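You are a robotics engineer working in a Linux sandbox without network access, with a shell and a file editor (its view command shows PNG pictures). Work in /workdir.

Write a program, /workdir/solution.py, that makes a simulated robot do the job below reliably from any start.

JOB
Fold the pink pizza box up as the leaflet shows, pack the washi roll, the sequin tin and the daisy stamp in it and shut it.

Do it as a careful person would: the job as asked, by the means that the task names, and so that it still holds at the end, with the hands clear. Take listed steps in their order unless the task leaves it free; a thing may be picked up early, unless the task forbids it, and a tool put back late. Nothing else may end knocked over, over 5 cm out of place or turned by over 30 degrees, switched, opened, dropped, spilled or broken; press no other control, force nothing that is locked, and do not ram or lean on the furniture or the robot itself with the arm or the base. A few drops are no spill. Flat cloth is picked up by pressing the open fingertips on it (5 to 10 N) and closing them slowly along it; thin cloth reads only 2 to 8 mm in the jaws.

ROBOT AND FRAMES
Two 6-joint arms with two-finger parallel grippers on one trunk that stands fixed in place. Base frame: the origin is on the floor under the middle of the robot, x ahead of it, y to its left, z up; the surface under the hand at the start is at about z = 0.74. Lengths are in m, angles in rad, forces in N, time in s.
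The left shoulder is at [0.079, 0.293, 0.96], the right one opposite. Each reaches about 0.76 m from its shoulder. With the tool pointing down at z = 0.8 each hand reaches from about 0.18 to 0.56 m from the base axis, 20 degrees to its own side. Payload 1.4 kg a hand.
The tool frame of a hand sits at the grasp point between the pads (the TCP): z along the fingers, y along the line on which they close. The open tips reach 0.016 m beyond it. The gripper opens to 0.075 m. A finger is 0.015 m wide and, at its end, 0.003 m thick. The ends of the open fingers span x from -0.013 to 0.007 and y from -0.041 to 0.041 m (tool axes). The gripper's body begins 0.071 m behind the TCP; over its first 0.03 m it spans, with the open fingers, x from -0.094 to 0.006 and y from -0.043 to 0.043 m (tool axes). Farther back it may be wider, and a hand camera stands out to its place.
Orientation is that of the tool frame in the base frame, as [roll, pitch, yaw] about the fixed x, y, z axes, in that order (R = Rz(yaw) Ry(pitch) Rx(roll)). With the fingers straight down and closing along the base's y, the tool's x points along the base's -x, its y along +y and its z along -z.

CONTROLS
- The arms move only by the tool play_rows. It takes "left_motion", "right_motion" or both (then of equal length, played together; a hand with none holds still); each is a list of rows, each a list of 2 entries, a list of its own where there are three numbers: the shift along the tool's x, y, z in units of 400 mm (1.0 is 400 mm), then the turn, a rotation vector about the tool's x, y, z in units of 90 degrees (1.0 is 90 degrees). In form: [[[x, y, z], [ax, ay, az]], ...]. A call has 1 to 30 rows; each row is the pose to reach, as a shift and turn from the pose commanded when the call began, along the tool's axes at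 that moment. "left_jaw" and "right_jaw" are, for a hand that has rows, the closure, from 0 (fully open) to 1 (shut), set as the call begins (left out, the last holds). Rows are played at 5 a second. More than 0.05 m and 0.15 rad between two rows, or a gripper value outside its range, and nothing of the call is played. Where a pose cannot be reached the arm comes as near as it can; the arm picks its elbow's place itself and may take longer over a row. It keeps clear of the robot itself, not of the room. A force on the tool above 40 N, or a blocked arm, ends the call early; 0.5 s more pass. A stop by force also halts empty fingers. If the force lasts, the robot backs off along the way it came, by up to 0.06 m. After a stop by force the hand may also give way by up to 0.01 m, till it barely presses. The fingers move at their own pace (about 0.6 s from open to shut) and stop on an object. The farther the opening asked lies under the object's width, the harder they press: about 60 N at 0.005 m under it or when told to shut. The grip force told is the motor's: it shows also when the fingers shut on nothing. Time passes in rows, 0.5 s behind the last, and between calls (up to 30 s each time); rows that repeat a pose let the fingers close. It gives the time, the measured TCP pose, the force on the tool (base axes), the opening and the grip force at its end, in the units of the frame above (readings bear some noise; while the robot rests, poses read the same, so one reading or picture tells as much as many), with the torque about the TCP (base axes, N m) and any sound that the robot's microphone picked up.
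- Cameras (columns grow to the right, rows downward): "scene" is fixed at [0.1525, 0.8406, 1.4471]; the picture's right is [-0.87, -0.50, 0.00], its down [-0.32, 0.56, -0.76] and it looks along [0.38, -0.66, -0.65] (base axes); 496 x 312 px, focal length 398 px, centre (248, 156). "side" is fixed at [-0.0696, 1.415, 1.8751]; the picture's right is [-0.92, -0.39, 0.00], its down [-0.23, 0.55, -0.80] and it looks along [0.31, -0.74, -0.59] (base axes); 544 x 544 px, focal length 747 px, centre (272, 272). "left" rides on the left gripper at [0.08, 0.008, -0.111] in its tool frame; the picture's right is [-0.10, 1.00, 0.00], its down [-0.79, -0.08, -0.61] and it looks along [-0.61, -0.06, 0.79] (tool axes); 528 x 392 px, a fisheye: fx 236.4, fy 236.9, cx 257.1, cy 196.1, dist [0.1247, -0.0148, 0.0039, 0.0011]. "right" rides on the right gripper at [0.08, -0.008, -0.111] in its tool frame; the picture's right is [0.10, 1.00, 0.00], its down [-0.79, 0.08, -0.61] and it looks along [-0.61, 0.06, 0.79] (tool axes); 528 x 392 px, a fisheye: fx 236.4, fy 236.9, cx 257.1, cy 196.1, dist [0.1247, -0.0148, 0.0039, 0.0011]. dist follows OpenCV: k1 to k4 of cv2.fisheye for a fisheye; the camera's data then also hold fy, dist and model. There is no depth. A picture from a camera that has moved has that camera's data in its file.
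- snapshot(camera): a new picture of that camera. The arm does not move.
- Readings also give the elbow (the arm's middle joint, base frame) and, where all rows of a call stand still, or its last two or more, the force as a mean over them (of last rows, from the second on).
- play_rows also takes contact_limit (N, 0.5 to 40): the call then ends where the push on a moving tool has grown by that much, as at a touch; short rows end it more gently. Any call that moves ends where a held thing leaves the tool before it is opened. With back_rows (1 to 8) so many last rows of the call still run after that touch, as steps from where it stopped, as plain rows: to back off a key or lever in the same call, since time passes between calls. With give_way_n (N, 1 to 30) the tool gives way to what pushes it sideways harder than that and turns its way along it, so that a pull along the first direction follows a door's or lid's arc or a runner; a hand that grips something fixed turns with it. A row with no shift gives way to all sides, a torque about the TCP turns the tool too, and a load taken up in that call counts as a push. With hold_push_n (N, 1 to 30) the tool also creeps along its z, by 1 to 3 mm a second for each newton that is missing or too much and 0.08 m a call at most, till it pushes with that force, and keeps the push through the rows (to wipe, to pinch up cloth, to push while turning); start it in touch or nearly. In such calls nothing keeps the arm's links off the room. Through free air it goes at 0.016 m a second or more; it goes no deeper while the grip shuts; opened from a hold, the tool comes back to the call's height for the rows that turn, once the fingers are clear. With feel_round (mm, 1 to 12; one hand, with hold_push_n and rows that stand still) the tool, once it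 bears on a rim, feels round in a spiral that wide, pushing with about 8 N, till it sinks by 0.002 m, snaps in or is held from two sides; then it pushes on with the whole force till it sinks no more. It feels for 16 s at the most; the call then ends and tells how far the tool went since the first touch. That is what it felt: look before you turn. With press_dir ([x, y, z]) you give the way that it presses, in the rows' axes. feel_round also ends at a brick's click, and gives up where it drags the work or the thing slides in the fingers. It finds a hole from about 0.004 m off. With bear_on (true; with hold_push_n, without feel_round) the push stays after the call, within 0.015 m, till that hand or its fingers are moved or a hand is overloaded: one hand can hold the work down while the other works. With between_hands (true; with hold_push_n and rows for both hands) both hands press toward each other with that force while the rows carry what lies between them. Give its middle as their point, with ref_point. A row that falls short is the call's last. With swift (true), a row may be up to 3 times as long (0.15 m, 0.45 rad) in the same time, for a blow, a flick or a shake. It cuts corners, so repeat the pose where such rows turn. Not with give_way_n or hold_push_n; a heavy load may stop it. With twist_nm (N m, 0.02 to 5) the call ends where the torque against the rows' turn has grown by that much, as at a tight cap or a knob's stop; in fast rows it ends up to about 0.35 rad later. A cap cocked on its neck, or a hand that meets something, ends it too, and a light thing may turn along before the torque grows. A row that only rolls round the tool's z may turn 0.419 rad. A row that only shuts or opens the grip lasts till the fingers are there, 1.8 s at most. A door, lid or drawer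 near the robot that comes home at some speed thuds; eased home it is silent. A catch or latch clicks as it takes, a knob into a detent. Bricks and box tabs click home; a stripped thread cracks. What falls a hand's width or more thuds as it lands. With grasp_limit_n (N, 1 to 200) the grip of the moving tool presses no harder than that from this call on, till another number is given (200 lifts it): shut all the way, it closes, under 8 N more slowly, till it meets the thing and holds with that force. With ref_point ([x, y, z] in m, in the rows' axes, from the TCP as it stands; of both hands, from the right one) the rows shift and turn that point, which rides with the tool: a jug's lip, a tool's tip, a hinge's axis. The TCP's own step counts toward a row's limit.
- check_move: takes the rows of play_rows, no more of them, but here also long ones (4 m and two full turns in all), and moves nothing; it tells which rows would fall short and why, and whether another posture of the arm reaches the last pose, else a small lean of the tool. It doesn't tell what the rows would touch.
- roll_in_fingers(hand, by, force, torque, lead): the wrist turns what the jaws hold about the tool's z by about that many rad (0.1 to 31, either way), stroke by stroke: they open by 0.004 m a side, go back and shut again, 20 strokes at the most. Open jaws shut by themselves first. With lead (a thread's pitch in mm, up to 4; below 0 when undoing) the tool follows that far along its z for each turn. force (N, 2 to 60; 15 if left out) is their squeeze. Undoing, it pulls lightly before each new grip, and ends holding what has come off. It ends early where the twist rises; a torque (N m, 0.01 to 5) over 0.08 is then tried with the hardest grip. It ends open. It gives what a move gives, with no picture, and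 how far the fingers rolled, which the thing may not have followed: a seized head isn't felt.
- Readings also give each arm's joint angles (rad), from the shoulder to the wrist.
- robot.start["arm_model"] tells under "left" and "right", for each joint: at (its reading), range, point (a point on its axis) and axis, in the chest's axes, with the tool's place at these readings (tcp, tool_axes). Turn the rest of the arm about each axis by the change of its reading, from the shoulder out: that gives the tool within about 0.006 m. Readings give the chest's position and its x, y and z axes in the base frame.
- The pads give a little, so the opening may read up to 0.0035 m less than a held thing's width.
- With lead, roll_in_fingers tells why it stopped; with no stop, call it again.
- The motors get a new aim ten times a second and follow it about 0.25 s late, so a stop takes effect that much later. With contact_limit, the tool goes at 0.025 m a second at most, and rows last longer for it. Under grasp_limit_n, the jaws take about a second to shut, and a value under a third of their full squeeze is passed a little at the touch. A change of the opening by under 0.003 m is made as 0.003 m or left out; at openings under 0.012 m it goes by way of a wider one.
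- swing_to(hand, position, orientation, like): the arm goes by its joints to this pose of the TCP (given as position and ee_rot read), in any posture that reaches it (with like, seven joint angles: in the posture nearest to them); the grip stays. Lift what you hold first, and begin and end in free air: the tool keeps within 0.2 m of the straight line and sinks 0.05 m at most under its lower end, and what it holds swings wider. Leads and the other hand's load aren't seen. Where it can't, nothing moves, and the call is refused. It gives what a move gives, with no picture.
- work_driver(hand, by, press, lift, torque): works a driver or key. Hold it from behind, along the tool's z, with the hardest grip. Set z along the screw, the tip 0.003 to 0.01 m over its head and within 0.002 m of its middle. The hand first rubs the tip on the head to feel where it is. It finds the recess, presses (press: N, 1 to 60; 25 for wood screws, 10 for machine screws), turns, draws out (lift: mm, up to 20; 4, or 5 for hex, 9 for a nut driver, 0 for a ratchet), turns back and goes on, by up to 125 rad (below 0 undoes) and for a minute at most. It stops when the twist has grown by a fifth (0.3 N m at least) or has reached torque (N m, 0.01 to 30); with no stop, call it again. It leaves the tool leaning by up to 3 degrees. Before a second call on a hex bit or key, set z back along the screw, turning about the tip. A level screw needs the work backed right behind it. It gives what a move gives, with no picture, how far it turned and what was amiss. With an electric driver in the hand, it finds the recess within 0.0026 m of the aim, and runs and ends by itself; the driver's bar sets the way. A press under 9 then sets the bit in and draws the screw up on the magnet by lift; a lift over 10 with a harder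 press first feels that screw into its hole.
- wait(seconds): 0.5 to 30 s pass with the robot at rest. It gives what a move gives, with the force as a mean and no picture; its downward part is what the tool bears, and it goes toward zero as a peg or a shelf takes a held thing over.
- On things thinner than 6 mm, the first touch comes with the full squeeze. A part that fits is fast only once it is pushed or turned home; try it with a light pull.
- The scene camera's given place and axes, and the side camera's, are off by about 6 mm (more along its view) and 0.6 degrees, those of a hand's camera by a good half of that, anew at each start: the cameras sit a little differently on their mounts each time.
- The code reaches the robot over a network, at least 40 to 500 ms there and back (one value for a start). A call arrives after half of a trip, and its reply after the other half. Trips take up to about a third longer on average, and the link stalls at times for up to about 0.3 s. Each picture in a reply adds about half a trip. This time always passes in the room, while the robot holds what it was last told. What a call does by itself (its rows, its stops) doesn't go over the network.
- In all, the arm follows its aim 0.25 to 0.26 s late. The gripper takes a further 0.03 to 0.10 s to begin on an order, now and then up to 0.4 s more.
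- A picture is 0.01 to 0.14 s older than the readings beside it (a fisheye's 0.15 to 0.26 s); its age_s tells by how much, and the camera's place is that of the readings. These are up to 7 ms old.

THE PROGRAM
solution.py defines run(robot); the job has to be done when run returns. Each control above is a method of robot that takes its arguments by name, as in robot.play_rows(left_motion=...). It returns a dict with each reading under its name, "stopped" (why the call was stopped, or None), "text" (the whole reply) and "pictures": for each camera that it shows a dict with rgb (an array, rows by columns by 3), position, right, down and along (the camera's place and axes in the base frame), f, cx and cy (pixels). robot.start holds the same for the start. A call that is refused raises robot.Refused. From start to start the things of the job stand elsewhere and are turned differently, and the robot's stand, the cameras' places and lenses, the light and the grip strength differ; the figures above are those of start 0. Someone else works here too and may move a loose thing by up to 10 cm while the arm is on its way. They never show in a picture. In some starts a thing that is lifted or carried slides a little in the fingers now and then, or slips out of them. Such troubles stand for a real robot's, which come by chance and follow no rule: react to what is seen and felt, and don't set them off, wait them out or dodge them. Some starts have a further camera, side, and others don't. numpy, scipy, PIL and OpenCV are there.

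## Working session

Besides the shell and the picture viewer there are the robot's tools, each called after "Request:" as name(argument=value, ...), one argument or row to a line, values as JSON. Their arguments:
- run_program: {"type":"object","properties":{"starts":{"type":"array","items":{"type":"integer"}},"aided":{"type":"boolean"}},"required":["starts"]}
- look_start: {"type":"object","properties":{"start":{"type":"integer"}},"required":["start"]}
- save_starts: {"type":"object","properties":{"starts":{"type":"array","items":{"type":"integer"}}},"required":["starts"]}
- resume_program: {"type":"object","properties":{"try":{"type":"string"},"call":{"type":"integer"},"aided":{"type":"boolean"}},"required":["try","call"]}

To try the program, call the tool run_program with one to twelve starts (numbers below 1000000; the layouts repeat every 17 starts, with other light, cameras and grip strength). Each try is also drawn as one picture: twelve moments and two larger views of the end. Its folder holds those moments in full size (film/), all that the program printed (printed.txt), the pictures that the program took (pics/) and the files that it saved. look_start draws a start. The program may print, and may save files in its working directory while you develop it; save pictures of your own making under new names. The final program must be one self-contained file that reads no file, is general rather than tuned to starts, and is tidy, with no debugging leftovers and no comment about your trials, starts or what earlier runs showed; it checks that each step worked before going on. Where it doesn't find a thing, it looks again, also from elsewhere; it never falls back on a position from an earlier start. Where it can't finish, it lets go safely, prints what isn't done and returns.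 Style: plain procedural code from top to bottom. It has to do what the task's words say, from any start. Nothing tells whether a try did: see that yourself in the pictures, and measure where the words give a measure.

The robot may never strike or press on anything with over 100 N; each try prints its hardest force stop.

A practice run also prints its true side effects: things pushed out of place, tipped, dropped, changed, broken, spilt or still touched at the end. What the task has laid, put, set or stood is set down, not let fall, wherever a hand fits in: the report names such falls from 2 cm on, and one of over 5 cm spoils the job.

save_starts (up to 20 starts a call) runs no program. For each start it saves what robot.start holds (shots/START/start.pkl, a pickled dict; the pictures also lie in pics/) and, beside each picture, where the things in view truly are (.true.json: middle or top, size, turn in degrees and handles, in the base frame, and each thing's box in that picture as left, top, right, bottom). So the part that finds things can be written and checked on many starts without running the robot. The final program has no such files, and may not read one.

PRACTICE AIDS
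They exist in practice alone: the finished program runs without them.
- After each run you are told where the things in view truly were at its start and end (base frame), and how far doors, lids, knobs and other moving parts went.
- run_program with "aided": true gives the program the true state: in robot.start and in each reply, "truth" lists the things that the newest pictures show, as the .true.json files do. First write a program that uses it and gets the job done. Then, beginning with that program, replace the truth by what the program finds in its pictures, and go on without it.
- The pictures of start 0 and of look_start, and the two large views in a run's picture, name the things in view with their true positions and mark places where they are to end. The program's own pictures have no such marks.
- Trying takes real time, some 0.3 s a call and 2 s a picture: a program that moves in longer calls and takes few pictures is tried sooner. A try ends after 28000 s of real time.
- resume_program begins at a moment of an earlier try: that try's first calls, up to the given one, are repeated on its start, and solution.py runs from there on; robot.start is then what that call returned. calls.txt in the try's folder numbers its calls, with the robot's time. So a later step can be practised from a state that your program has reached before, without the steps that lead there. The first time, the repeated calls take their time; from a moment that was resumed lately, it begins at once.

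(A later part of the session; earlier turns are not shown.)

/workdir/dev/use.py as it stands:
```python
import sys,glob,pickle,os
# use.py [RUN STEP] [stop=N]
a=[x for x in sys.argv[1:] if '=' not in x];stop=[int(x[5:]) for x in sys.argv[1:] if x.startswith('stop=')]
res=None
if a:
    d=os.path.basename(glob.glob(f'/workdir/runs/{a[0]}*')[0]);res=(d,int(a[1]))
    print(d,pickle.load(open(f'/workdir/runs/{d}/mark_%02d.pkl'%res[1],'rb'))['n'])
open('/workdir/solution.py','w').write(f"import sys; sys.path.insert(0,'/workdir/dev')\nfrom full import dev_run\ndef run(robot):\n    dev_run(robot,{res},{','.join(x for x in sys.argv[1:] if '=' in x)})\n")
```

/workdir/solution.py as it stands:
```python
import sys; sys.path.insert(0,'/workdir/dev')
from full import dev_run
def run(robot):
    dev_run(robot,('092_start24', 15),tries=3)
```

View /workdir/v/a.png

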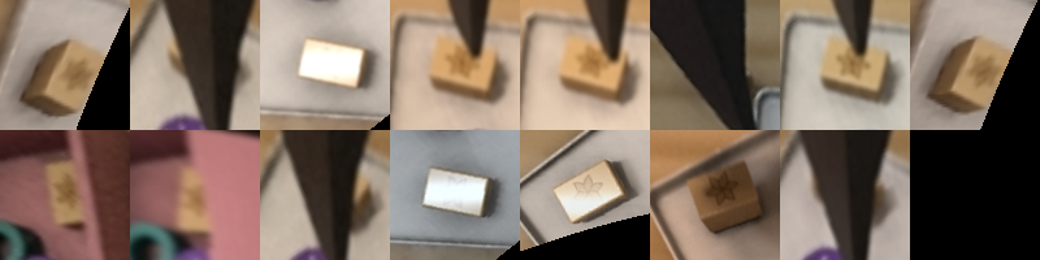

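Request:
resume_program(
  try="092_start24",
  call=383,
  aided=true,
)

```text
start 24: the program ran to its end; ended at 1195 s after 62 calls; force stops 0; side effects: none; picture: runs/094_start24/film.png
truly, at the start (base frame, m): pink pizza box middle [0.382, 0.184, 0.741], turned -71.0 degrees; washi roll middle [0.404, -0.13, 0.752], turned 86.0 degrees; pink pizza box inside top [0.384, 0.185, 0.743], turned -71.0 degrees; sequin tin middle [0.334, -0.101, 0.752], turned 98.0 degrees; daisy stamp middle [0.261, -0.116, 0.753], turned 78.0 degrees; pink pizza box front wall middle [0.294, 0.154, 0.741], turned to -0.0 degrees (shut 90.0, open 0.0); pink pizza box wall top middle [0.269, 0.145, 0.741], turned to -0.0 degrees (shut 90.0, open 0.0); pink pizza box right front ear middle [0.326, 0.058, 0.741], turned to -0.0 degrees (shut 90.0, open 0.0); pink pizza box inner wall middle [0.243, 0.136, 0.741], turned to 0.0 degrees (shut 90.0, open 0.0); pink pizza box right side middle [0.416, 0.089, 0.741], turned to -0.0 degrees (shut 90.0, open 0.0); goods tray middle [0.333, -0.113, 0.746], turned 86.0 degrees; pink pizza box left front ear middle [0.26, 0.248, 0.741], turned to -0.0 degrees (shut 90.0, open 0.0); pink pizza box left side middle [0.349, 0.279, 0.741], turned to -0.0 degrees (shut 90.0, open 0.0); pink pizza box back wall middle [0.471, 0.215, 0.741], turned to -0.0 degrees (shut 90.0, open 0.0); pink pizza box right back ear middle [0.503, 0.12, 0.741], turned to 0.0 degrees (shut 90.0, open 0.0); pink pizza box left back ear middle [0.437, 0.31, 0.741], turned to 0.0 degrees (shut 90.0, open 0.0)
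truly, at the end (base frame, m): pink pizza box middle [0.416, 0.167, 0.741], turned 8.0 degrees; sequin tin middle [0.392, 0.157, 0.751], turned 177.0 degrees; daisy stamp middle [0.45, 0.162, 0.752], turned -7.0 degrees; goods tray middle [0.338, -0.113, 0.746], turned 85.0 degrees; pink pizza box left back ear middle [0.358, 0.225, 0.766], turned to 89.4 degrees (shut 90.0, open 0.0); pink pizza box back wall middle [0.406, 0.236, 0.766], turned to 87.3 degrees (shut 90.0, open 0.0); pink pizza box wall top middle [0.426, 0.101, 0.79], turned to 86.5 degrees (shut 90.0, open 0.0); pink pizza box front wall middle [0.426, 0.098, 0.766], turned to 89.4 degrees (shut 90.0, open 0.0); pink pizza box inner wall middle [0.425, 0.105, 0.766], turned to 92.6 degrees (shut 90.0, open 0.0); pink pizza box lid flap middle [0.425, 0.11, 0.77], turned to 87.1 degrees (shut 90.0, open 0.0); pink pizza box right back ear middle [0.456, 0.239, 0.766], turned to 89.4 degrees (shut 90.0, open 0.0); pink pizza box left side middle [0.34, 0.156, 0.766], turned to 89.3 degrees (shut 90.0, open 0.0); pink pizza box lid middle [0.415, 0.174, 0.79], turned to 92.5 degrees (shut 90.0, open 0.0); pink pizza box left lid wing middle [0.344, 0.161, 0.772], turned to 88.7 degrees (shut 90.0, open 0.0); pink pizza box right lid wing middle [0.487, 0.181, 0.772], turned to 90.0 degrees (shut 90.0, open 0.0); pink pizza box right side middle [0.492, 0.178, 0.766], turned to 89.3 degrees (shut 90.0, open 0.0)
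truly, parts that move: pink pizza box front wall turns from 90 (shut) to 0 (open) degrees: -0 at the start, -0 to 90.6 on the way, 89.4 at the end; pink pizza box wall top turns from 90 (shut) to 0 (open) degrees: -0 at the start, -0 to 87.3 on the way, 86.5 at the end; pink pizza box right front ear turns from 90 (shut) to 0 (open) degrees: -0 at the start, -0 to -0 on the way, -0 at the end; pink pizza box inner wall turns from 90 (shut) to 0 (open) degrees: 0 at the start, 0 to 93.3 on the way, 92.6 at the end; pink pizza box right side turns from 90 (shut) to 0 (open) degrees: -0 at the start, -0 to 89.3 on the way, 89.3 at the end; pink pizza box left front ear turns from 90 (shut) to 0 (open) degrees: -0 at the start, -0 to 89.6 on the way, 89.6 at the end; pink pizza box left side turns from 90 (shut) to 0 (open) degrees: -0 at the start, -0 to 89.3 on the way, 89.3 at the end; pink pizza box back wall turns from 90 (shut) to 0 (open) degrees: -0 at the start, -0 to 90.6 on the way, 87.3 at the end
all steps done | retries: 0
```

```bash
cd /workdir; grep -v "stops so far" runs/094_start24/trace.txt | tail -20 | cut -c1-260; python3 dev/use.py 092_start26 13 tries=3
```

```text
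[409 1094s] #16 pack the daisy stamp: Ls=89 Rs=89 Lfe=90 Lbe=87 fw=89 top=87 in=92 Lw=89 Rw=90 flap=65 box 346,147,11 est+1+2+0 wa(-3,39,11 e+2+0) se(-26,-6,11 e+1+3) da(32,-10,12 e-0+2)
      fits l88r91
[445 1194s] #17 shut the lid: Ls=89 Lbe=89 Rbe=89 fw=89 top=86 in=93 bw=87 lid=92 Lw=89 flap=87 box 416,167,8 est+2+3+1 wa(-2,40,11) se(-25,-7,11) da(33,-10,12)
      fits l82r61 l62r66l79r68l88r96
092_start26 357
```

Request:
resume_program(
  try="092_start26",
  call=357,
  aided=true,
)

```text
start 26: the program ran to its end; ended at 1420 s after 128 calls; force stops 0; side effects: none; picture: runs/095_start26/film.png
truly, at the start (base frame, m): pink pizza box middle [0.398, 0.118, 0.741], turned -132.0 degrees; washi roll middle [0.24, -0.28, 0.752], turned -53.0 degrees; pink pizza box inside top [0.4, 0.117, 0.743], turned -132.0 degrees; sequin tin middle [0.312, -0.256, 0.752], turned -41.0 degrees; daisy stamp middle [0.358, -0.197, 0.753], turned -61.0 degrees; goods tray middle [0.305, -0.247, 0.746], turned -53.0 degrees; pink pizza box right front ear middle [0.261, 0.106, 0.741], turned to -0.0 degrees (shut 90.0, open 0.0); pink pizza box right side middle [0.331, 0.043, 0.741], turned to -0.0 degrees (shut 90.0, open 0.0); pink pizza box front wall middle [0.329, 0.18, 0.741], turned to -0.0 degrees (shut 90.0, open 0.0); pink pizza box wall top middle [0.308, 0.198, 0.741], turned to -0.0 degrees (shut 90.0, open 0.0); pink pizza box inner wall middle [0.288, 0.216, 0.741], turned to 0.0 degrees (shut 90.0, open 0.0); pink pizza box right back ear middle [0.401, -0.019, 0.741], turned to 0.0 degrees (shut 90.0, open 0.0); pink pizza box right lid wing middle [0.476, -0.072, 0.741], turned to 0.0 degrees (shut 90.0, open 0.0);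 pink pizza box back wall middle [0.468, 0.056, 0.741], turned to -0.0 degrees (shut 90.0, open 0.0); pink pizza box left front ear middle [0.395, 0.256, 0.741], turned to -0.0 degrees (shut 90.0, open 0.0); pink pizza box left side middle [0.466, 0.193, 0.741], turned to -0.0 degrees (shut 90.0, open 0.0)
truly, at the end (base frame, m): pink pizza box middle [0.416, 0.173, 0.741], turned 8.0 degrees; washi roll middle [0.409, 0.21, 0.751], turned 119.0 degrees; sequin tin middle [0.386, 0.169, 0.751], turned 35.0 degrees; daisy stamp middle [0.444, 0.169, 0.752], turned -5.0 degrees; pink pizza box left back ear middle [0.358, 0.231, 0.766], turned to 89.6 degrees (shut 90.0, open 0.0); pink pizza box back wall middle [0.406, 0.241, 0.766], turned to 89.9 degrees (shut 90.0, open 0.0); pink pizza box wall top middle [0.426, 0.107, 0.79], turned to 87.6 degrees (shut 90.0, open 0.0); pink pizza box front wall middle [0.427, 0.104, 0.766], turned to 89.4 degrees (shut 90.0, open 0.0); pink pizza box inner wall middle [0.425, 0.111, 0.766], turned to 91.6 degrees (shut 90.0, open 0.0); pink pizza box lid flap middle [0.425, 0.115, 0.767], turned to 88.7 degrees (shut 90.0, open 0.0); pink pizza box left side middle [0.34, 0.162, 0.766], turned to 89.3 degrees (shut 90.0, open 0.0); pink pizza box left lid wing middle [0.344, 0.165, 0.77], turned to 88.5 degrees (shut 90.0, open 0.0); pink pizza box lid middle [0.416, 0.178, 0.788], turned to 91.5 degrees (shut 90.0, open 0.0); goods tray middle [0.295, -0.249, 0.746], turned -53.0 degrees; pink pizza box right side middle [0.492, 0.184, 0.766], turned to 89.3 degrees (shut 90.0, open 0.0)
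truly, parts that move: pink pizza box right front ear turns from 90 (shut) to 0 (open) degrees: -0 at the start, -14.4 to 148.2 on the way, 89.6 at the end; pink pizza box right side turns from 90 (shut) to 0 (open) degrees: -0 at the start, -0 to 143.2 on the way, 89.3 at the end; pink pizza box front wall turns from 90 (shut) to 0 (open) degrees: -0 at the start, -0.3 to 90.9 on the way, 89.4 at the end; pink pizza box wall top turns from 90 (shut) to 0 (open) degrees: -0 at the start, -0.3 to 98 on the way, 87.6 at the end; pink pizza box inner wall turns from 90 (shut) to 0 (open) degrees: 0 at the start, 0 to 106.6 on the way, 91.6 at the end; pink pizza box right back ear turns from 90 (shut) to 0 (open) degrees: 0 at the start, -14.6 to 144.5 on the way, 89.6 at the end; pink pizza box right lid wing turns from 90 (shut) to 0 (open) degrees: 0 at the start, -0.1 to 152.4 on the way, 89.8 at the end; pink pizza box back wall turns from 90 (shut) to 0 (open) degrees: -0 at the start, -0.9 to 90.5 on the way, 89.9 at the end
all steps done | retries: 1
```

```bash
cd /workdir; grep -v "stops so far" runs/095_start26/trace.txt | tail -20 | cut -c1-260; cat src/62_look.py src/60_hand.py
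```

```text
   [373] ["right hand out of reach, approached as far as the arm can: row 14 (row 14: the arm would meet the robot's body; short by 0.004 m and 0.105 rad)"]
Tried to pack the washi roll, but a move ended early (right hand out of reach, approached as far as the arm can: row 14 (row 14: the arm would meet the robot's body; short by 0.004 m and 0.105 rad)).
[409 1192s] #14 pack the washi roll: Ls=89 Rs=89 Lfe=90 Lbe=88 fw=89 top=88 in=91 Lw=88 Rw=90 flap=64 box 346,152,11 est+3-1+1 wa(-2,39,11 e+4-1) se(-116,-395,12 e+6-3) da(-60,-346,13 e+10-2)
      fits l83r75 s83s56l68r50 l88r80
[429 1250s] #15 pack the sequin tin: Ls=89 Rs=89 Lfe=90 Lbe=88 fw=89 top=88 in=91 Lw=88 Rw=90 flap=64 box 346,152,11 est+3-1+1 wa(-2,39,11 e+3-1) se(-29,2,11 e+2-1) da(-61,-344,13 e+4-6)
      fits l84r55
[449 1310s] #16 pack the daisy stamp: Ls=89 Rs=89 Lfe=90 Lbe=88 fw=89 top=88 in=91 Lw=88 Rw=90 flap=64 box 346,152,11 est+4-1+1 wa(-2,39,11 e+5-1) se(-29,2,11 e+2-0) da(27,-7,12 e+5+1)
      fits l87r78
[485 1419s] #17 shut the lid: Ls=89 Rs=89 Lbe=90 Rbe=90 fw=89 top=88 in=92 bw=90 lid=92 Lw=88 flap=89 box 416,173,8 est+5+0+1 wa(-2,38,11) se(-30,0,11) da(27,-8,12)
      fits l80r70 l49r62l67r70l77r72l79r81
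# ---------------------------------------------------------------- looking

CELL = 0.004
GOOD_FIT = 0.5
MOST_BENT = 92


def face_points(x):
    """Points spread evenly over all panels, in the box's frame."""
    panels = panel_poses(dict(zip(HINGES, x[HINGE_SLOTS])))
    grid = np.mgrid[-120:121:12, -163:281:12, :1].reshape(3, -1).T * MM
    points = []
    for name, outline in OUTLINES.items():
        contour = outline[:, :2].astype(np.float32)
        points += [apply(panels[name], p) for p in grid if cv2.pointPolygonTest(contour, tuple(p[:2]), False) >= 0]
    return np.array(points)


def box_votes(x, shot, places):
    """For places in the room: 1 where the picture shows pink there, -1 where it shows wood, else 0."""
    seen = apply(inverse(camera_pose(x, shot)), places)
    return np.nan_to_num(sample(shot.votes, project(shot.picture, seen))) * (seen[..., 2] > 0.02)


def search_box(rig, shots, reach, swing):
    """Try all places within a reach and a turn of the believed one, and take the one that is most pink."""
    here, points = rig.x[SLOT["box"]].copy(), face_points(rig.x)
    half, margin = int(reach / CELL), int(0.33 / CELL)
    steps = np.arange(-half - margin, half + margin + 1) * CELL
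    grid = np.stack(np.meshgrid(here[0] + steps, here[1] + steps, [TABLE], indexing="ij"), -1)[:, :, 0]
    levels = np.round(points[:, 2] / 0.008).astype(int)
    maps = {level: sum(box_votes(rig.x, shot, grid + Z * level * 0.008) for shot in shots).astype(np.float32)
            for level in set(levels)}
    best = (-np.inf, here)
    for yaw in here[2] + np.arange(-swing, swing + 1e-6, 2.5 * DEG):
        cells = np.round(points @ turn(Z, yaw).T / CELL).astype(int) + margin
        total = sum(maps[level][i:i + 2 * half + 1, j:j + 2 * half + 1] for level, (i, j, _) in zip(levels, cells))
        i, j = np.unravel_index(total.argmax(), total.shape)
        if total[i, j] > best[0]:
            best = (total[i, j], [here[0] + (i - half) * CELL, here[1] + (j - half) * CELL, yaw])
    if best[0] > 0.2 * len(points):
        forget(rig, "box", [0.008, 0.008, 0.05], best[1])


def covered(x, shots):
    """The pink pixels less the wooden ones that the box would cover in the pictures."""
    places, total = edge_places(x, EDGE_POINT, EDGE_PANEL), 0
    for shot in shots:
        pixels = np.clip(project(shot.picture, apply(inverse(camera_pose(x, shot)), places)), -2000, 2000)
        mask = np.zeros(shot.votes.shape, np.uint8)
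        for number in range(len(PANELS)):
            cv2.fillPoly(mask, [np.round(pixels[EDGE_PANEL == number]).astype(np.int32)], 1)
        total += shot.votes[mask > 0].sum()
    return total


def search_crease(rig, shots, hinge):
    """Try a crease at all angles. True if one far from the believed angle explains the pictures better."""
    believed = crease(rig, hinge)
    best = max(range(0, MOST_BENT + 1, 4), key=lambda angle: covered(bent(rig, {hinge: angle}), shots) - 5 * abs(angle - believed))
    if abs(best - believed) > 8:
        forget(rig, hinge, 4 * DEG, best * DEG)
    return abs(best - believed) > 8


def fit_all(rig, shots, creases, search=None):
    """Fit the box in pictures, with some creases in doubt, perhaps after a search (its reach and turn).

    Where a step has named shapes that the box may have taken, the best is kept. Nothing is learnt unless it fits well."""
    guesses = []
    for shape in rig.shapes or [{}]:
        guess = SimpleNamespace(x=rig.x.copy(), cov=rig.cov.copy())
        for hinge, angle in shape.items():
            forget(guess, hinge, (1.5 if angle == 90 else 6) * DEG, angle * DEG)
        if search:
            search_box(guess, shots, *search)
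        guesses.append(guess)
    guesses = sorted(guesses, key=lambda guess: covered(guess.x, shots))[-3:]
    for guess in guesses:
        guess.shares = [fit_box(guess, shot) for shot in shots]
        if any([search_crease(guess, shots, hinge) for hinge in creases]):
            guess.shares = [fit_box(guess, shot) for shot in shots]
    best = max(guesses, key=lambda guess: sum(guess.shares))
    if max(best.shares) < GOOD_FIT:
        return False
    rig.x, rig.cov, rig.shapes = best.x, best.cov, []
    rig.x[HINGE_SLOTS] = np.clip(rig.x[HINGE_SLOTS], -3 * DEG, MOST_BENT * DEG)
    return True


def look(rig, *cameras, creases=(), moved=0.004):
    """Find the box in new pictures: where it is believed to be or, failing that, round about."""
    loosen(rig, "box", np.array([1, 1, 6]) * moved)
    for hinge in creases:
        loosen(rig, hinge, 4 * DEG)
    shots = [take(rig, camera) for camera in cameras]
    if moved < 0.02 and fit_all(rig, shots, creases):
        return
    shots += [take(rig, camera) for camera in rig.fixed_cameras if camera not in cameras]
    if not fit_all(rig, shots, creases, (0.14, 0.8)):
        raise Trouble("the box wasn't where it was looked for")


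def look_from(rig, height=0.14, creases=(), moved=0.004, **places):
    """Open the hands, take them to some places and find the box with their cameras."""
    travel(rig, height, {hand: 0 for hand in places}, **{hand: easy_pose(hand, at) for hand, at in places.items()})
    look(rig, *places, creases=creases, moved=moved)


def find_box(rig, creases=()):
    """Search the whole table for the box, with the hands out of the way and then from other places."""
    forget(rig, "floor", 0.1 * DEG, 0)
    for left, right in (((0.3, 0.45, 0.95), (0.3, -0.2, 0.95)), ((0.3, 0.3, 1.02), (0.3, -0.05, 1.02))):
        travel(rig, 0.21, {"left": 0, "right": 0}, left=easy_pose("left", left, 0), right=easy_pose("right", right, 0))
        shots = [take(rig, camera) for camera in (*rig.fixed_cameras, *HANDS)]
        rig.x[SLOT["box"]] = 0.42, 0.18, 0
        if fit_all(rig, shots, creases, (0.3, np.pi)):
            return True
    raise Trouble("the box is nowhere to be seen")


def learn_arms(rig):
    """Show each hand's camera the box from several postures, which tells that arm's errors."""
    for hand in ("right", "left"):
        for tilt, roll, height in ((20, 0, 0.16), (30, -60, 0.10), (35, 50, 0.08), (25, 0, 0.07)):
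            middle = box_pose(rig.x)[:3, 3]
            out = middle - arm_base(hand)
            spot = middle - unit(out * [1, 1, 0]) * max(0.06, np.hypot(out[0], out[1]) - 0.52)
            spot[0] = max(spot[0], 0.3)
            travel(rig, 0.07, **{hand: easy_pose(hand, spot + Z * height, tilt, roll)})
            if height > 0.15:
                fit_fingertips(rig, take(rig, hand))
            look(rig, hand, moved=0)
        travel(rig, **{hand: parked(hand)})
    return True
# ---------------------------------------------------------------- placing a hand

def hand_pose(hand, at, pointing, closing):
    """Fingertips at a place, pointing one way and closing along another; the wrist the easier way round."""
    z = unit(pointing)
    y = unit(closing - (closing @ z) * z)
    choices = [pose(at, np.array([np.cross(s * y, z), s * y, z]).T) for s in (1, -1)]
    return max(choices, key=lambda tip: joint_room(hand, tip))


def easy_pose(hand, at, tilt=None, roll=0.0):
    """Fingertips at a place, tilted away from the shoulder (by default as reach asks) and rolled about the fingers."""
    out = np.asarray(at) - arm_base(hand)
    if tilt is None:
        tilt = np.interp(np.hypot(out[0], out[1]), [0.25, 0.42, 0.55, 0.64], [0, 12, 27, 42])
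    return pose(at, turn(Z, np.arctan2(out[1], out[0])) @ turn(Y, -tilt * DEG) @ turn(Z, roll * DEG) @ DOWN)


def pressing_pose(hand, spot):
    """Shut fingers standing on a spot with their lower corner."""
    return easy_pose(hand, spot) @ pose((-0.006, 0, 0))


def parked(hand):
    return easy_pose(hand, (0.3, 0.45 if hand == "left" else -0.28, 0.93), 0)


HAND_BALLS = np.array([[-8, 0, -15, 18], [-25, 0, -45, 32], [-25, 20, -85, 40], [-25, -20, -85, 40], [-70, 20, -85, 38],
                       [-70, -20, -85, 38], [-44, 0, -135, 32], [-44, 0, -185, 36], [25, 0, -142, 20],
                       [55, 0, -142, 20], [86, 0, -138, 22]]) * MM


def arm_balls(hand, tip):
    """Middles and radii of balls that cover a hand and its forearm."""
    places, rots, _ = links(hand, joints_for(hand, tip))
    arm = [places[4] + rots[3][:, 0] * 0.06] + list(np.linspace(places[2], places[3], 6))
    return np.vstack([apply(tip, HAND_BALLS[:, :3]), arm]), np.r_[HAND_BALLS[:, 3], np.full(len(arm), 0.045)]


def arm_gap(left, right):
    """The free distance between the two arms, given as balls."""
    return (np.linalg.norm(left[0][:, None] - right[0], axis=2) - left[1][:, None] - right[1]).min()


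def hand_gap(tip, points, gap=0.0):
    """The least free distance between the fingers, with the body behind them, and some points."""
    x, y, z = apply(inverse(tip), points).T
    wedge = np.max([z, x - 0.006, (z - x - 0.006) * 0.7, np.abs(y) - np.minimum(gap / 2 + 0.002 - 0.42 * z, 0.048 + gap / 4),
                    -0.1 - x, -0.11 - z], axis=0)
    balls = HAND_BALLS[6:]
    return min(wedge.min(), (np.linalg.norm(np.c_[x, y, z][:, None] - balls[:, :3], axis=2) - balls[:, 3]).min())
```

```bash
cd /workdir; cat src/40_box.py src/50_see.py
```

```text
# ---------------------------------------------------------------- the box
# Panels of the flat blank in mm: parent, a point of the crease, the crease's axis, the outline.

BOARD = 0.0028


def both_sides(name, parent, pivot, axis, outline):
    mirrored = [(-x, y) for x, y in outline[::-1]]
    parents = [side + " " + parent if parent == "side" else parent for side in ("right", "left")]
    return {"right " + name: (parents[0], pivot, axis, outline),
            "left " + name: (parents[1], (-pivot[0], pivot[1]), (axis[0], -axis[1]), mirrored)}


def symmetric(half):
    return half + [(-x, y) for x, y in half[::-1]]


PANELS = {
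    "floor": ("table", (0, -70.6), (1, 0), symmetric([(76.5, -69.2), (76.5, 69.2)])),
    **both_sides("side", "floor", (76.5, 0), (0, -1), [(76.5, -65.8), (124.8, -65.8), (124.8, 65.8), (76.5, 65.8)]),
    **both_sides("front ear", "side", (0, -65.8), (-1, 0),
                 [(79.5, -65.8), (79.5, -124.5), (113, -124.5), (123, -105.5), (123, -65.8)]),
    **both_sides("back ear", "side", (0, 65.8), (1, 0),
                 [(79.5, 65.8), (123, 65.8), (123, 101), (113, 120.5), (79.5, 120.5)]),
    "front wall": ("floor", (0, -69.2), (-1, 0), symmetric([(77.7, -117.1), (77.7, -69.2)])),
    "wall top": ("front wall", (0, -117.1), (-1, 0), symmetric([(74.4, -123.8), (74.4, -117.1)])),
    "inner wall": ("wall top", (0, -123.8), (-1, 0), symmetric([(72, -169.3), (74.4, -123.8)])),
    "back wall": ("floor", (0, 69.2), (1, 0), symmetric([(76.5, 69.2), (76.5, 117)])),
    "lid": ("back wall", (0, 117), (1, 0), symmetric([(72.3, 117), (72.3, 245.8)])),
    **both_sides("wing", "lid", (71.7, 0), (0, -1),
                 [(72.3, 123), (84, 129.5), (94, 139.5), (104, 152.5), (112.5, 168), (112.5, 222.5), (72.3, 238)]),
    "flap": ("lid", (0, 245.8), (1, 0), symmetric([(68.5, 245.8), (56.5, 284.5)]))}
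OUTLINES = {name: np.array([(x, y, 0) for x, y in panel[3]]) * MM for name, panel in PANELS.items()}


def panel_poses(angles):
    """For crease angles (rad, by name): where each panel's flat outline stands in the box's frame."""
    poses = {}
    for name, (parent, pivot, axis, _) in PANELS.items():
        at, rot = np.array([*pivot, 0]) * MM, turn((*axis, 0), angles[name])
        poses[name] = poses.get(parent, pose((0, 0, BOARD / 2))) @ pose(at - rot @ at, rot)
    return poses


def placed_panels(x):
    frame = box_pose(x)
    return {name: frame @ m for name, m in panel_poses(dict(zip(HINGES, x[HINGE_SLOTS]))).items()}


def edge_samples():
    """Points along the panels' outlines: panel, place, direction along the edge."""
    samples = []
    for number, outline in enumerate(OUTLINES.values()):
        for a, b in zip(outline, np.roll(outline, -1, 0)):
            length = np.linalg.norm(b - a)
            count = int((length - 0.004) / 0.004)
            for s in np.linspace(0.002, length - 0.002, count + 2)[1:-1] if length > 0.009 else ():
                samples.append((number, a + (b - a) * s / length, (b - a) / length))
    return [np.array(column) for column in zip(*samples)]


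EDGE_PANEL, EDGE_POINT, EDGE_ALONG = edge_samples()


def first_hit(panels, origin, directions):
    """For rays from one point: distance to the nearest panel (inf for none) and that panel's number."""
    nearest, which = np.full(len(directions), np.inf), np.full(len(directions), -1)
    for number, (name, outline) in enumerate(OUTLINES.items()):
        back = inverse(panels[name])
        start, ways = apply(back, origin), directions @ back[:3, :3].T
        sides = np.roll(outline, -1, 0) - outline
        outward = np.c_[sides[:, 1], -sides[:, 0]] / np.linalg.norm(sides, axis=1)[:, None]
        for face in (-BOARD / 2, 0, BOARD / 2):
            far = (face - start[2]) / (ways[:, 2] + 1e-12)
            spots = start[:2] + far[:, None] * ways[:, :2]
            inside = (spots @ outward.T - (outline[:, :2] * outward).sum(1) < 0).all(1) & (far > 0) & (far < nearest)
            nearest[inside], which[inside] = far[inside], number
    return nearest, which
# ---------------------------------------------------------------- seeing

OPEN_TIPS = np.array([[0.006, -0.0386, 0], [0.006, 0.0386, 0]])


def project(picture, points):
    """Pixels of points given in the camera's frame."""
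    x, y, z = np.moveaxis(points, -1, 0)
    if picture.get("model") == "fisheye":
        off = np.hypot(x, y) + 1e-12
        scale = fisheye_radius(picture, np.arctan2(off, z)) / off
    else:
        scale = 1 / np.maximum(z, 1e-6)
    return np.stack([picture["cx"] + picture["f"] * x * scale,
                     picture["cy"] + picture.get("fy", picture["f"]) * y * scale], -1)


def fisheye_radius(picture, angle):
    return angle * np.polyval([*picture["dist"][::-1], 1], angle ** 2)


def rays(picture, pixels):
    """Directions, in the camera's frame, through pixels."""
    x = (pixels[..., 0] - picture["cx"]) / picture["f"]
    y = (pixels[..., 1] - picture["cy"]) / picture.get("fy", picture["f"])
    off = np.hypot(x, y) + 1e-12
    if picture.get("model") == "fisheye":
        angles = np.linspace(0, 1.6, 800)
        angle = np.interp(off, fisheye_radius(picture, angles), angles)
    else:
        angle = np.arctan(off)
    return np.stack([x / off * np.sin(angle), y / off * np.sin(angle), np.cos(angle)], -1)


def take(rig, camera):
    """A picture, with what is needed to tell where it was taken from."""
    shot = SimpleNamespace(camera=camera, picture=ask(rig, "snapshot", camera=camera)["pictures"][camera])
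    if camera in HANDS:
        shot.arm = read_joints(rig, camera), rig.heading[camera], rig.push[camera]
        shot.mount = rig.mount[camera]
    shot.rgb = shot.picture["rgb"].astype(np.float32) + 2
    shot.pink = np.log(shot.rgb[..., 2] / shot.rgb[..., 1])
    shot.red = np.log(shot.rgb[..., 0] / shot.rgb[..., 1])
    shot.bright = np.log(shot.rgb.mean(-1))
    magenta = gaussian_filter(shot.pink + shot.red, 1)
    card, wood = (magenta > 0.2) & (shot.pink < 0.2), (magenta < -0.04) & (shot.pink < -0.18)
    shot.votes = (shot.bright > 3.8) * (1.0 * card - wood)
    return shot


def camera_pose(x, shot):
    if shot.camera in HANDS:
        return true_tip(x, shot.camera, *shot.arm) @ shot.mount @ nudge(x[SLOT[shot.camera, "mount"]])
    return given_camera(shot.picture) @ nudge(x[SLOT[shot.camera]])


def camera_slots(shot):
    if shot.camera in HANDS:
        return np.concatenate([SLOT[shot.camera, name] for name in ARM_ERRORS])
    return SLOT[shot.camera]


def sample(image, pixels):
    return map_coordinates(image, [pixels[..., 1], pixels[..., 0]], order=1, cval=np.nan)


def slopes(function, x, slots):
    """A function's value and its derivatives by some of the unknowns."""
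    value = function(x)
    matrix = np.zeros((len(value), len(x)))
    for slot in slots:
        moved = x.copy()
        moved[slot] += 1e-6
        matrix[:, slot] = (function(moved) - value) / 1e-6
    return value, matrix


def kalman(x, cov, matrix, misses, weights):
    """Update with misses = measured - predicted, each weighed by one over its variance."""
    information = (matrix * weights[:, None]).T @ matrix
    cov = np.linalg.solve(np.eye(len(x)) + cov @ information, cov)
    cov = (cov + cov.T) / 2
    return x + cov @ matrix.T @ (weights * misses), cov


def find_fingertip(shot, near):
    """The pixel of the dark point of a finger, or None."""
    u, v = np.round(near).astype(int) - (18, 16)
    window = cv2.resize(np.exp(shot.bright[v:v + 40, u:u + 36]), None, fx=4, fy=4, interpolation=cv2.INTER_CUBIC)
    dark, light = np.percentile(window[-40:], 10), np.median(window[:60])
    if light < 1.8 * dark:
        return None
    _, labels, stats, _ = cv2.connectedComponentsWithStats((window < (dark + light) / 2).astype(np.uint8))
    rows, columns = np.nonzero(labels == 1 + stats[1:, cv2.CC_STAT_AREA].argmax())
    top = rows < rows.min() + 8
    if rows.min() == 0 or np.ptp(columns[top]) > 32:
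        return None
    return np.array([u + (columns[top].mean() + 0.5) / 4 - 0.5, v + rows.min() / 4 - 0.5])


def fit_fingertips(rig, shot):
    """Learn from the open fingers how the hand's camera sits. True if both tips were seen."""
    slot = SLOT[shot.camera, "mount"]

    def pixels(x):
        return project(shot.picture, apply(inverse(shot.mount @ nudge(x[slot])), OPEN_TIPS)).ravel()

    expected, matrix = slopes(pixels, rig.x, slot)
    found = [find_fingertip(shot, near) for near in expected.reshape(2, 2)]
    if any(tip is None for tip in found):
        return False
    rig.x, rig.cov = kalman(rig.x, rig.cov, matrix, np.ravel(found) - expected, np.full(4, 0.5 ** -2))
    return True


def edge_places(x, points, which):
    stack = np.array(list(placed_panels(x).values()))[which]
    return np.einsum("nij,nj->ni", stack[:, :3, :3], points) + stack[:, :3, 3]


def silhouette(x, shot):
    """The edge samples on the box's outline in a picture: panel, point, pixel, outward normal, free width."""
    camera, panels = camera_pose(x, shot), placed_panels(x)
    back = inverse(camera)
    rots = np.array(list(panels.values()))[EDGE_PANEL, :3, :3]
    places = edge_places(x, EDGE_POINT, EDGE_PANEL)
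    along = np.einsum("nij,nj->ni", rots, EDGE_ALONG)
    across = np.cross(along, places - camera[:3, 3])
    across /= np.linalg.norm(across, axis=1)[:, None]
    across *= np.sign((across * np.cross(along, rots[:, :, 2])).sum(1))[:, None]
    points = EDGE_POINT + np.outer(np.sign((across * rots[:, :, 2]).sum(1)), Z) * BOARD / 2
    places = edge_places(x, points, EDGE_PANEL)
    pixels = project(shot.picture, apply(back, places))
    ahead = project(shot.picture, apply(back, places + along * 1e-4)) - pixels
    normals = np.c_[ahead[:, 1], -ahead[:, 0]] / (np.linalg.norm(ahead, axis=1)[:, None] + 1e-12)
    normals *= np.sign((normals * (project(shot.picture, apply(back, places + across * 1e-4)) - pixels)).sum(1))[:, None]
    height, width = shot.pink.shape
    keep = (pixels > 3).all(1) & (pixels < (width - 4, height - 4)).all(1) & (apply(back, places)[:, 2] > 0.02)
    for offset in (0.7, 2.5, 5):
        ways = rays(shot.picture, pixels + offset * normals) @ camera[:3, :3].T
        keep &= first_hit(panels, camera[:3, 3], ways)[1] < 0
    return EDGE_PANEL[keep], points[keep], pixels[keep], normals[keep]


def find_edges(shot, pixels, normals, reach):
    """How far along each normal the pink ends (nan where it doesn't)."""
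    steps = np.arange(-reach.max() - 3, reach.max() + 3.1, 0.5)
    line = pixels[:, None] + steps[:, None] * normals[:, None]
    sideways = np.c_[normals[:, 1], -normals[:, 0]][:, None]
    pink, red, bright = (sum(sample(image, line + k * sideways) for k in (-1.5, 0, 1.5)) / 3
                         for image in (shot.pink, shot.red, shot.bright))
    fall = (pink[:, :-4] - pink[:, 4:])[:, 4:-4]
    steps = steps[6:-6]
    plausible = ((bright[:, 12:] > bright[:, :-12] - 0.7) & (bright[:, :-12] > bright[:, 12:] - 1.3)
                 & (red[:, :-12] > red[:, 12:] - 0.03) & (np.abs(steps) <= reach[:, None]))
    score = np.nan_to_num(np.where(plausible, fall, 0)) * (1 - 0.3 * (steps / reach[:, None]) ** 2)
    rows, best = np.arange(len(pixels)), np.clip(score.argmax(1), 1, len(steps) - 2)
    a, b, c = fall[rows, best - 1], fall[rows, best], fall[rows, best + 1]
    peak = (score[rows, best] > 0.08) & (b >= a) & (b >= c)
    return np.where(peak, steps[best] + 0.25 * (a - c) / (a - 2 * b + c - 1e-9), np.nan)


def fit_box(rig, shot):
    """Update the filter from the box's outline in a picture. Gives the share of the outline in view that fitted."""
    slots = np.concatenate([camera_slots(shot), SLOT["box"], HINGE_SLOTS])
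    x, cov = rig.x, rig.cov
    for widest in (36, 24, 14, 8, 5, 3, 3):
        which, points, pixels, normals = silhouette(x, shot)
        if len(pixels) < 10:
            return 0.0

        def outward(state):
            seen = apply(inverse(camera_pose(state, shot)), edge_places(state, points, which))
            return (project(shot.picture, seen) * normals).sum(1)

        _, matrix = slopes(outward, x, slots)
        reach = np.clip(3 * np.sqrt(np.einsum("ni,ij,nj->n", matrix, rig.cov, matrix)), 3, widest)
        offsets = find_edges(shot, pixels, normals, reach)
        found = np.isfinite(offsets)
        misses = np.nan_to_num(offsets) + matrix @ (x - rig.x)
        left = np.nan_to_num(offsets)
        for scale in (0.5, 0.3, 0.2):
            weights = found / (1 + (left / np.maximum(scale * reach, 0.7)) ** 2) ** 2 / (0.6 + reach / 8) ** 2
            x, cov = kalman(rig.x, rig.cov, matrix, misses, weights)
            left = misses - matrix @ (x - rig.x)
    fitted, in_view = found & (np.abs(left) < 1.2), np.abs(sample(shot.votes, pixels - 2.5 * normals)) > 0.5
    share = fitted.sum() / max((fitted | in_view).sum(), 0.5 * len(fitted), 60)
    if share > 0.3:
        rig.x, rig.cov = x, cov
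    return share
```

```bash
cd /workdir; cat src/65_drag.py src/70_fold.py; cat dev/full.py
```

```text
# ---------------------------------------------------------------- sliding the flat blank about

TRAY_LINE, LEAFLET_LINE, EDGE_LINE = 0.075, 0.64, 0.30
DRAG_PUSH = 5.0
DRAG_SPOTS = np.array([(0, y, 2.8) for y in (-140, -95, -45, 0, 45, 93, 140, 185, 225)]
                      + [(x, y, 2.8) for x in (-95, 95) for y in (-45, 0, 45)]) * MM


def frame_at(place):
    return pose((place[0], place[1], TABLE), turn(Z, place[2]))


def slide_path(rig, way):
    """Places (x, y, yaw) along a way: first away from the tray and the leaflet, then round, then in."""
    here = rig.x[SLOT["box"]].copy()
    corners = apply(inverse(box_pose(rig.x)), edge_places(rig.x, EDGE_POINT, EDGE_PANEL))
    marks = [here]
    for place in np.linspace(here, here + way, int(abs(way[2]) / 0.1) + 2):
        spread = apply(frame_at(place), corners)
        marks.append(place + [min(LEAFLET_LINE - spread[:, 0].max(), 0), max(TRAY_LINE - spread[:, 1].min(), 0), 0])
    places = [here]
    for place in np.vstack([np.linspace(a, b, 50) for a, b in zip(marks, marks[1:])]):
        if np.linalg.norm((place - places[-1]) * [1, 1, 0.15]) > 0.008:
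            places.append(place)
    return places[1:19]


def pick_spots(rig, places):
    """The spots for the two hands that take the box farthest along the places, and how far that is."""
    frames = [box_pose(rig.x)] + [frame_at(place) for place in places]
    balls = {hand: [] for hand in HANDS}
    for hand in HANDS:
        for spot in DRAG_SPOTS:
            balls[hand].append([])
            for frame in frames:
                at = apply(frame, spot)
                tip = pressing_pose(hand, at)
                if at[0] < EDGE_LINE or joint_room(hand, tip) < 0.1:
                    break
                balls[hand][-1].append(arm_balls(hand, tip))
    best = (0, 0, None, None)
    for left, left_balls in zip(DRAG_SPOTS, balls["left"]):
        for right, right_balls in zip(DRAG_SPOTS, balls["right"]):
            gaps = [arm_gap(a, b) for a, b in zip(left_balls, right_balls)]
            count = np.argmax(np.array(gaps + [0]) < 0.035) - 1
            apart = np.linalg.norm(left - right)
            if apart > 0.11 and (count, -abs(apart - 0.2)) > best[:2]:
                best = (count, -abs(apart - 0.2), left, right)
    if best[0] < 1:
        raise Trouble("the box lies where the two hands can't slide it")
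    return {"left": best[2], "right": best[3]}, best[0]


def slide_once(rig, way):
    """Press on the blank with both hands and slide it along a way as far as they can go. It lags behind them."""
    places = slide_path(rig, way + np.clip(0.5 * way, (-0.03, -0.03, -0.2), (0.03, 0.03, 0.2)))
    chosen, count = pick_spots(rig, places)
    frames = [box_pose(rig.x)] + [frame_at(place) for place in places[:count]]
    down = {hand: pressing_pose(hand, apply(frames[0], spot)) for hand, spot in chosen.items()}
    travel(rig, jaws={"left": 1, "right": 1}, **{hand: shifted(tip, 0.015 * Z) for hand, tip in down.items()})
    follow(rig, {hand: between(rig.aim[hand], tip, 0.004) for hand, tip in down.items()})
    bear(rig, left=-DRAG_PUSH * Z, right=-DRAG_PUSH * Z)
    paths, pushes = {}, {}
    for hand, spot in chosen.items():
        track = np.array([apply(frame, spot) for frame in frames])
        moves = np.diff(track, axis=0)
        paths[hand] = [pressing_pose(hand, at) for at in track[1:]]
        pushes[hand] = DRAG_PUSH * (0.6 * moves / (np.linalg.norm(moves, axis=1)[:, None] + 0.001) - Z)
    follow(rig, paths, pushes)
    bear(rig, left=-DRAG_PUSH * Z, right=-DRAG_PUSH * Z)
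    bear(rig, left=NO_PUSH, right=NO_PUSH)
    follow(rig, {hand: between(rig.aim[hand], raised(hand, rig.aim[hand], 0.11), 0.012) for hand in HANDS},
           jaws={"left": 0, "right": 0})
    rig.x[SLOT["box"]] += 0.7 * (places[count - 1] - rig.x[SLOT["box"]])
    look(rig, "left", "right", moved=0.03)


def slide_to(rig, place):
    for _ in range(12):
        way = way_to(rig, place)
        if np.hypot(way[0], way[1]) < 0.018 and abs(way[2]) < 7 * DEG:
            return
        slide_once(rig, way)
    raise Trouble("the blank doesn't follow the fingers")
# ---------------------------------------------------------------- working on panels

JAW_SPAN = 0.075
SET_SHARE = 0.59


def jaw_for(gap):
    return 1 - gap / JAW_SPAN


def states(a, b, step=4 * DEG):
    """The box's states on the way from a (left out) to b."""
    change = np.abs(b - a)
    count = int(max(change[HINGE_SLOTS].max() / step, (change[SLOT["box"]] / (0.01, 0.01, 0.06)).max())) + 1
    return np.linspace(a, b, count + 1)[1:]


def grip_on(panel, at, pointing, side, depth=0.0):
    """A hand's pose on a panel, in the flat blank's frame (mm); side tells which way round the hand is."""
    z = unit([*pointing, 0])
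    axes = np.array([np.cross(side * Z, z), side * Z, z]).T
    return SimpleNamespace(panel=panel, pose=pose(np.array([*at, depth]) * MM, axes))


def gripping(x, grip):
    return placed_panels(x)[grip.panel] @ grip.pose


def backed(tip, distance):
    return tip @ pose((0, 0, -distance))


def bend(rig, grips, angles, place=None, push=None):
    """With hands that pinch its panels, take the box to new crease angles and perhaps to another place."""
    way = states(rig.x, bent(rig, angles, place))
    pushes = None if push is None else {hand: push for hand in grips}
    follow(rig, {hand: [gripping(x, grip) for x in way] for hand, grip in grips.items()}, pushes, rest=2)
    rig.x[SLOT["box"]], rig.x[HINGE_SLOTS] = way[-1][SLOT["box"]], way[-1][HINGE_SLOTS]


def set_jaw(rig, hand, gap, rows=5, force=200):
    follow(rig, {hand: [rig.aim[hand]]}, jaws={hand: jaw_for(gap)}, rest=rows, grasp_limit_n=force)


def shut_on_card(rig, hand):
    set_jaw(rig, hand, 0)
    if rig.reply[hand + "_finger_gap"] < 0.0008:
        raise Trouble("the card wasn't between the fingers")


def pinch(rig, hand, grip, height=0.09, from_above=False):
    """Come at a panel's edge, along the fingers or from above, and shut them on it."""
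    tip = gripping(rig.x, grip)
    travel(rig, height, jaws={hand: jaw_for(0.04)}, **{hand: shifted(tip, 0.04 * Z) if from_above else backed(tip, 0.04)})
    go(rig, hand, tip, step=0.006)
    shut_on_card(rig, hand)


def let_go(rig, hand, back=0.04):
    bear(rig, **{hand: NO_PUSH})
    set_jaw(rig, hand, 0.03, 3)
    go(rig, hand, reachable(hand, backed(rig.aim[hand], back)), step=0.01)


def hold_down(rig, hand, spot, force, lean=0):
    """Press shut fingers on a spot (mm, in the box's frame), the wrist leaning toward the box's back."""
    tip = pressing_pose(hand, on_box(rig, *spot, 2.8))
    tip[:3, :3] = turn(box_pose(rig.x)[:3, 0], -lean * DEG) @ tip[:3, :3]
    travel(rig, jaws={hand: 1}, **{hand: shifted(tip, 0.015 * Z)})
    go(rig, hand, tip, step=0.004)
    bear(rig, **{hand: -force * Z})


def lift_off(rig, hand, height=0.09):
    bear(rig, **{hand: NO_PUSH})
    go(rig, hand, raised(hand, rig.aim[hand], height), step=0.012)


def shovel(hand, at, inward, lean, gap=0.0):
    """The hand leaning back from a level direction, with its lower fingertip at a place."""
    pointing = inward * np.sin(lean * DEG) - Z * np.cos(lean * DEG)
    upward = inward * np.cos(lean * DEG) + Z * np.sin(lean * DEG)
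    return hand_pose(hand, at + upward * gap / 2, pointing, upward)


def felt(rig, hand, point, height):
    """Learn from a touch that a point of the hand is at a known height."""
    arm = read_joints(rig, hand), rig.heading[hand], rig.push[hand]
    slots = np.concatenate([SLOT[hand, name] for name in ARM_ERRORS])
    expected, matrix = slopes(lambda x: apply(true_tip(x, hand, *arm), point)[2:], rig.x, slots)
    loosen(rig, (hand, "drift"), [0, 0, 0.003, 0, 0, 0])
    rig.x, rig.cov = kalman(rig.x, rig.cov, matrix, height - expected, np.array([0.0005 ** -2]))


def get_under(rig, hand, edge, inward):
    """Raise a flat edge by friction with one corner of a fingertip, and swing the other corner under it.

    The other hand, which holds the box down, braces it against the push."""
    gap, other = 0.03, "left" if hand == "right" else "right"
    held = rig.push[other]
    plain = shovel(hand, edge, inward, 20, gap)[:3, :3]
    along = np.cross(Z, inward)
    corner = np.array([-0.006, -np.sign(plain[:, 1] @ inward) * gap / 2, 0])
    side = np.sign(plain[:, 0] @ along)

    def placed(ahead, up, roll, yaw, lean=0):
        rot = turn(along, -lean * DEG) @ turn(Z, side * yaw * DEG) @ turn(inward, -side * roll * DEG) @ plain
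        return pose(edge + (ahead * inward + up * Z) * MM - rot @ corner, rot)

    travel(rig, jaws={hand: jaw_for(gap)}, **{hand: placed(-14, 14, 0, 15)})
    go(rig, hand, placed(-12, 0, 0, 15), step=0.005, push=-4 * Z, rest=2)
    felt(rig, hand, corner, TABLE + 0.001)
    bear(rig, **{other: held - 4 * inward})
    go(rig, hand, placed(0, 0, 0, 15), step=0.003, push=4 * inward - 3 * Z)
    marks = np.array([[0, 0, 0, 0, 15, 0, 4, -3], [3, 0, 0, 0, 15, 0, 7.5, -2], [12, 0, 15, 20, 15, 0, 7.5, 0],
                      [20, 0, 15, 20, -20, 0, 7.5, 0], [27, 5, 15, 20, -20, 30, 3, 0], [29, 10, 15, 20, -20, 30, 2, 0]])
    rows = np.array([np.interp(np.arange(1, 30), marks[:, 0], column) for column in marks.T[1:]]).T
    follow(rig, {hand: [placed(*row[:5]) for row in rows]}, {hand: rows[:, 5:] @ [inward, Z]})
    bear(rig, **{other: held})


def outer_face(x, panel, spot):
    """The place of a spot (mm, in the flat blank's frame) on a panel's outer face, and the way into that face."""
    frame = placed_panels(x)[panel]
    return apply(frame, (spot[0] * MM, spot[1] * MM, -BOARD / 2)), frame[:3, 2]


def sweep(rig, hand, panel, spots, angles, inward, leans, force, gap=0.035):
    """Push a panel round with the lower fingertip on its outer face, from a first spot and lean to a last."""
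    way = states(rig.x, bent(rig, angles))
    path, pushes = [], []
    for k, (x, spot, lean) in enumerate(zip(way, np.linspace(spots[0], spots[-1], len(way)), np.linspace(*leans, len(way)))):
        at, normal = outer_face(x, panel, spot)
        path.append(shovel(hand, at, inward, lean, gap))
        pushes.append(rig.push[hand] + (force * normal - rig.push[hand]) * min((k + 1) / 3, 1))
    follow(rig, {hand: path}, {hand: pushes}, {hand: jaw_for(gap)})
    rig.x[HINGE_SLOTS] = way[-1][HINGE_SLOTS]


def reach_of(rig, hand, grip, hinge, angle):
    """How far toward an angle a hand can turn a panel in one grip."""
    reached = crease(rig, hinge)
    for x in states(rig.x, bent(rig, {hinge: angle})):
        if joint_room(hand, gripping(x, grip)) < 0.05:
            break
        reached = float(x[SLOT[hinge][0]]) / DEG
    return reached


def side_grip(hand, side, marks, slant=0):
    """A hand's grip on the middle of a side, the way round that suits some states of the box best."""
    sign = -1 if "left" in side else 1
    grips = [grip_on(side, (sign * 108, 0), (-sign, np.tan(slant * DEG)), way) for way in (1, -1)]
    return max(grips, key=lambda grip: min(joint_room(hand, gripping(x, grip)) for x in marks))


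def take_by_side(rig, *places):
    """Pinch the left side and slide the box by it through some places."""
    grip = side_grip("left", "left side", [rig.x] + [bent(rig, {}, place) for place in places])
    pinch(rig, "left", grip)
    lifted = SimpleNamespace(panel=grip.panel, pose=backed(grip.pose, 0.002))
    for place in places:
        bend(rig, {"left": lifted}, {}, place)
import sys,pickle,glob,inspect,io,contextlib,traceback
import lib
from harness import *
import harness
class Spy2(Spy):
    def __getattr__(s,name):
        def f(**kw):
            s.n+=1
            fr=sys._getframe(1);st=[]
            while fr:
                if '/src/' in fr.f_code.co_filename: st.append((fr.f_code.co_name,fr.f_lineno))
                fr=fr.f_back
            e=dict(n=s.n,name=name,kw=kw,stack=st[::-1],rig=packrig(s.rig) if s.rig else None,r={})
            s.log.append(e)
            try: r=getattr(s.r,name)(**kw)
            except s.Refused as x:
                e['refused']=str(x);raise
            if 'truth' in r: s.truth=r['truth']
            s.t=r.get('time',s.t)
            odd=[k+': '+str(r[k])[:150] for k in r if not k.startswith(('left_','right_','chest','left joints','right joints')) and k not in ('time','text','pictures','truth','taken') and r[k] is not None]
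            if odd: print('   [%d]'%s.n,odd)
            e['r']={k:v for k,v in r.items() if k!='text'}
            return r
        return f
harness.Spy=Spy2
_fit=lib.fit_box;_all=lib.fit_all;SH=[];CUR=[]
def fit_box(rig,shot):
    r=_fit(rig,shot);CUR.append(shot.camera[0]+'%02d'%min(99,r*100));return r
def fit_all(rig,shots,creases,search=None):
    r=_all(rig,shots,creases,search);SH.append(''.join(CUR)+('' if r else '!'));CUR.clear();return r
lib.fit_box=fit_box;lib.fit_all=fit_all
def dev_run(robot,resume=None,stop=None,tries=None):
    if tries: lib.TRIES=tries
    open('src.py','w').write('\n\n'.join(open(f).read() for f in sorted(glob.glob('/workdir/src/*.py'))))
    out=open('trace.txt','w')
    rig=None
    with contextlib.redirect_stdout(out):
        rig=begin(robot,resume and (resume[0],'%02d'%resume[1]))
        res='all steps done'
        try:
            for k,(what,step) in enumerate(lib.STEPS):
                if resume and k<=resume[1]: continue
                ok=lib.do_step(rig,what,step)
                tell(rig,f'#{k} {what}:');print('      fits',' '.join(SH));SH.clear()
                d=packrig(rig);d['n']=rig.robot.n;pickle.dump(d,open('mark_%02d.pkl'%k,'wb'))
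                if not ok:
                    res='FAILED '+what;lib.withdraw(rig);break
                if stop is not None and k>=stop: break
        except Exception:
            res='CRASH '+traceback.format_exc()[-600:];print(res)
        finally: finish(rig)
    out.close()
    print(res,'| retries:',sum(l.startswith('Tried') for l in open('trace.txt')))
```

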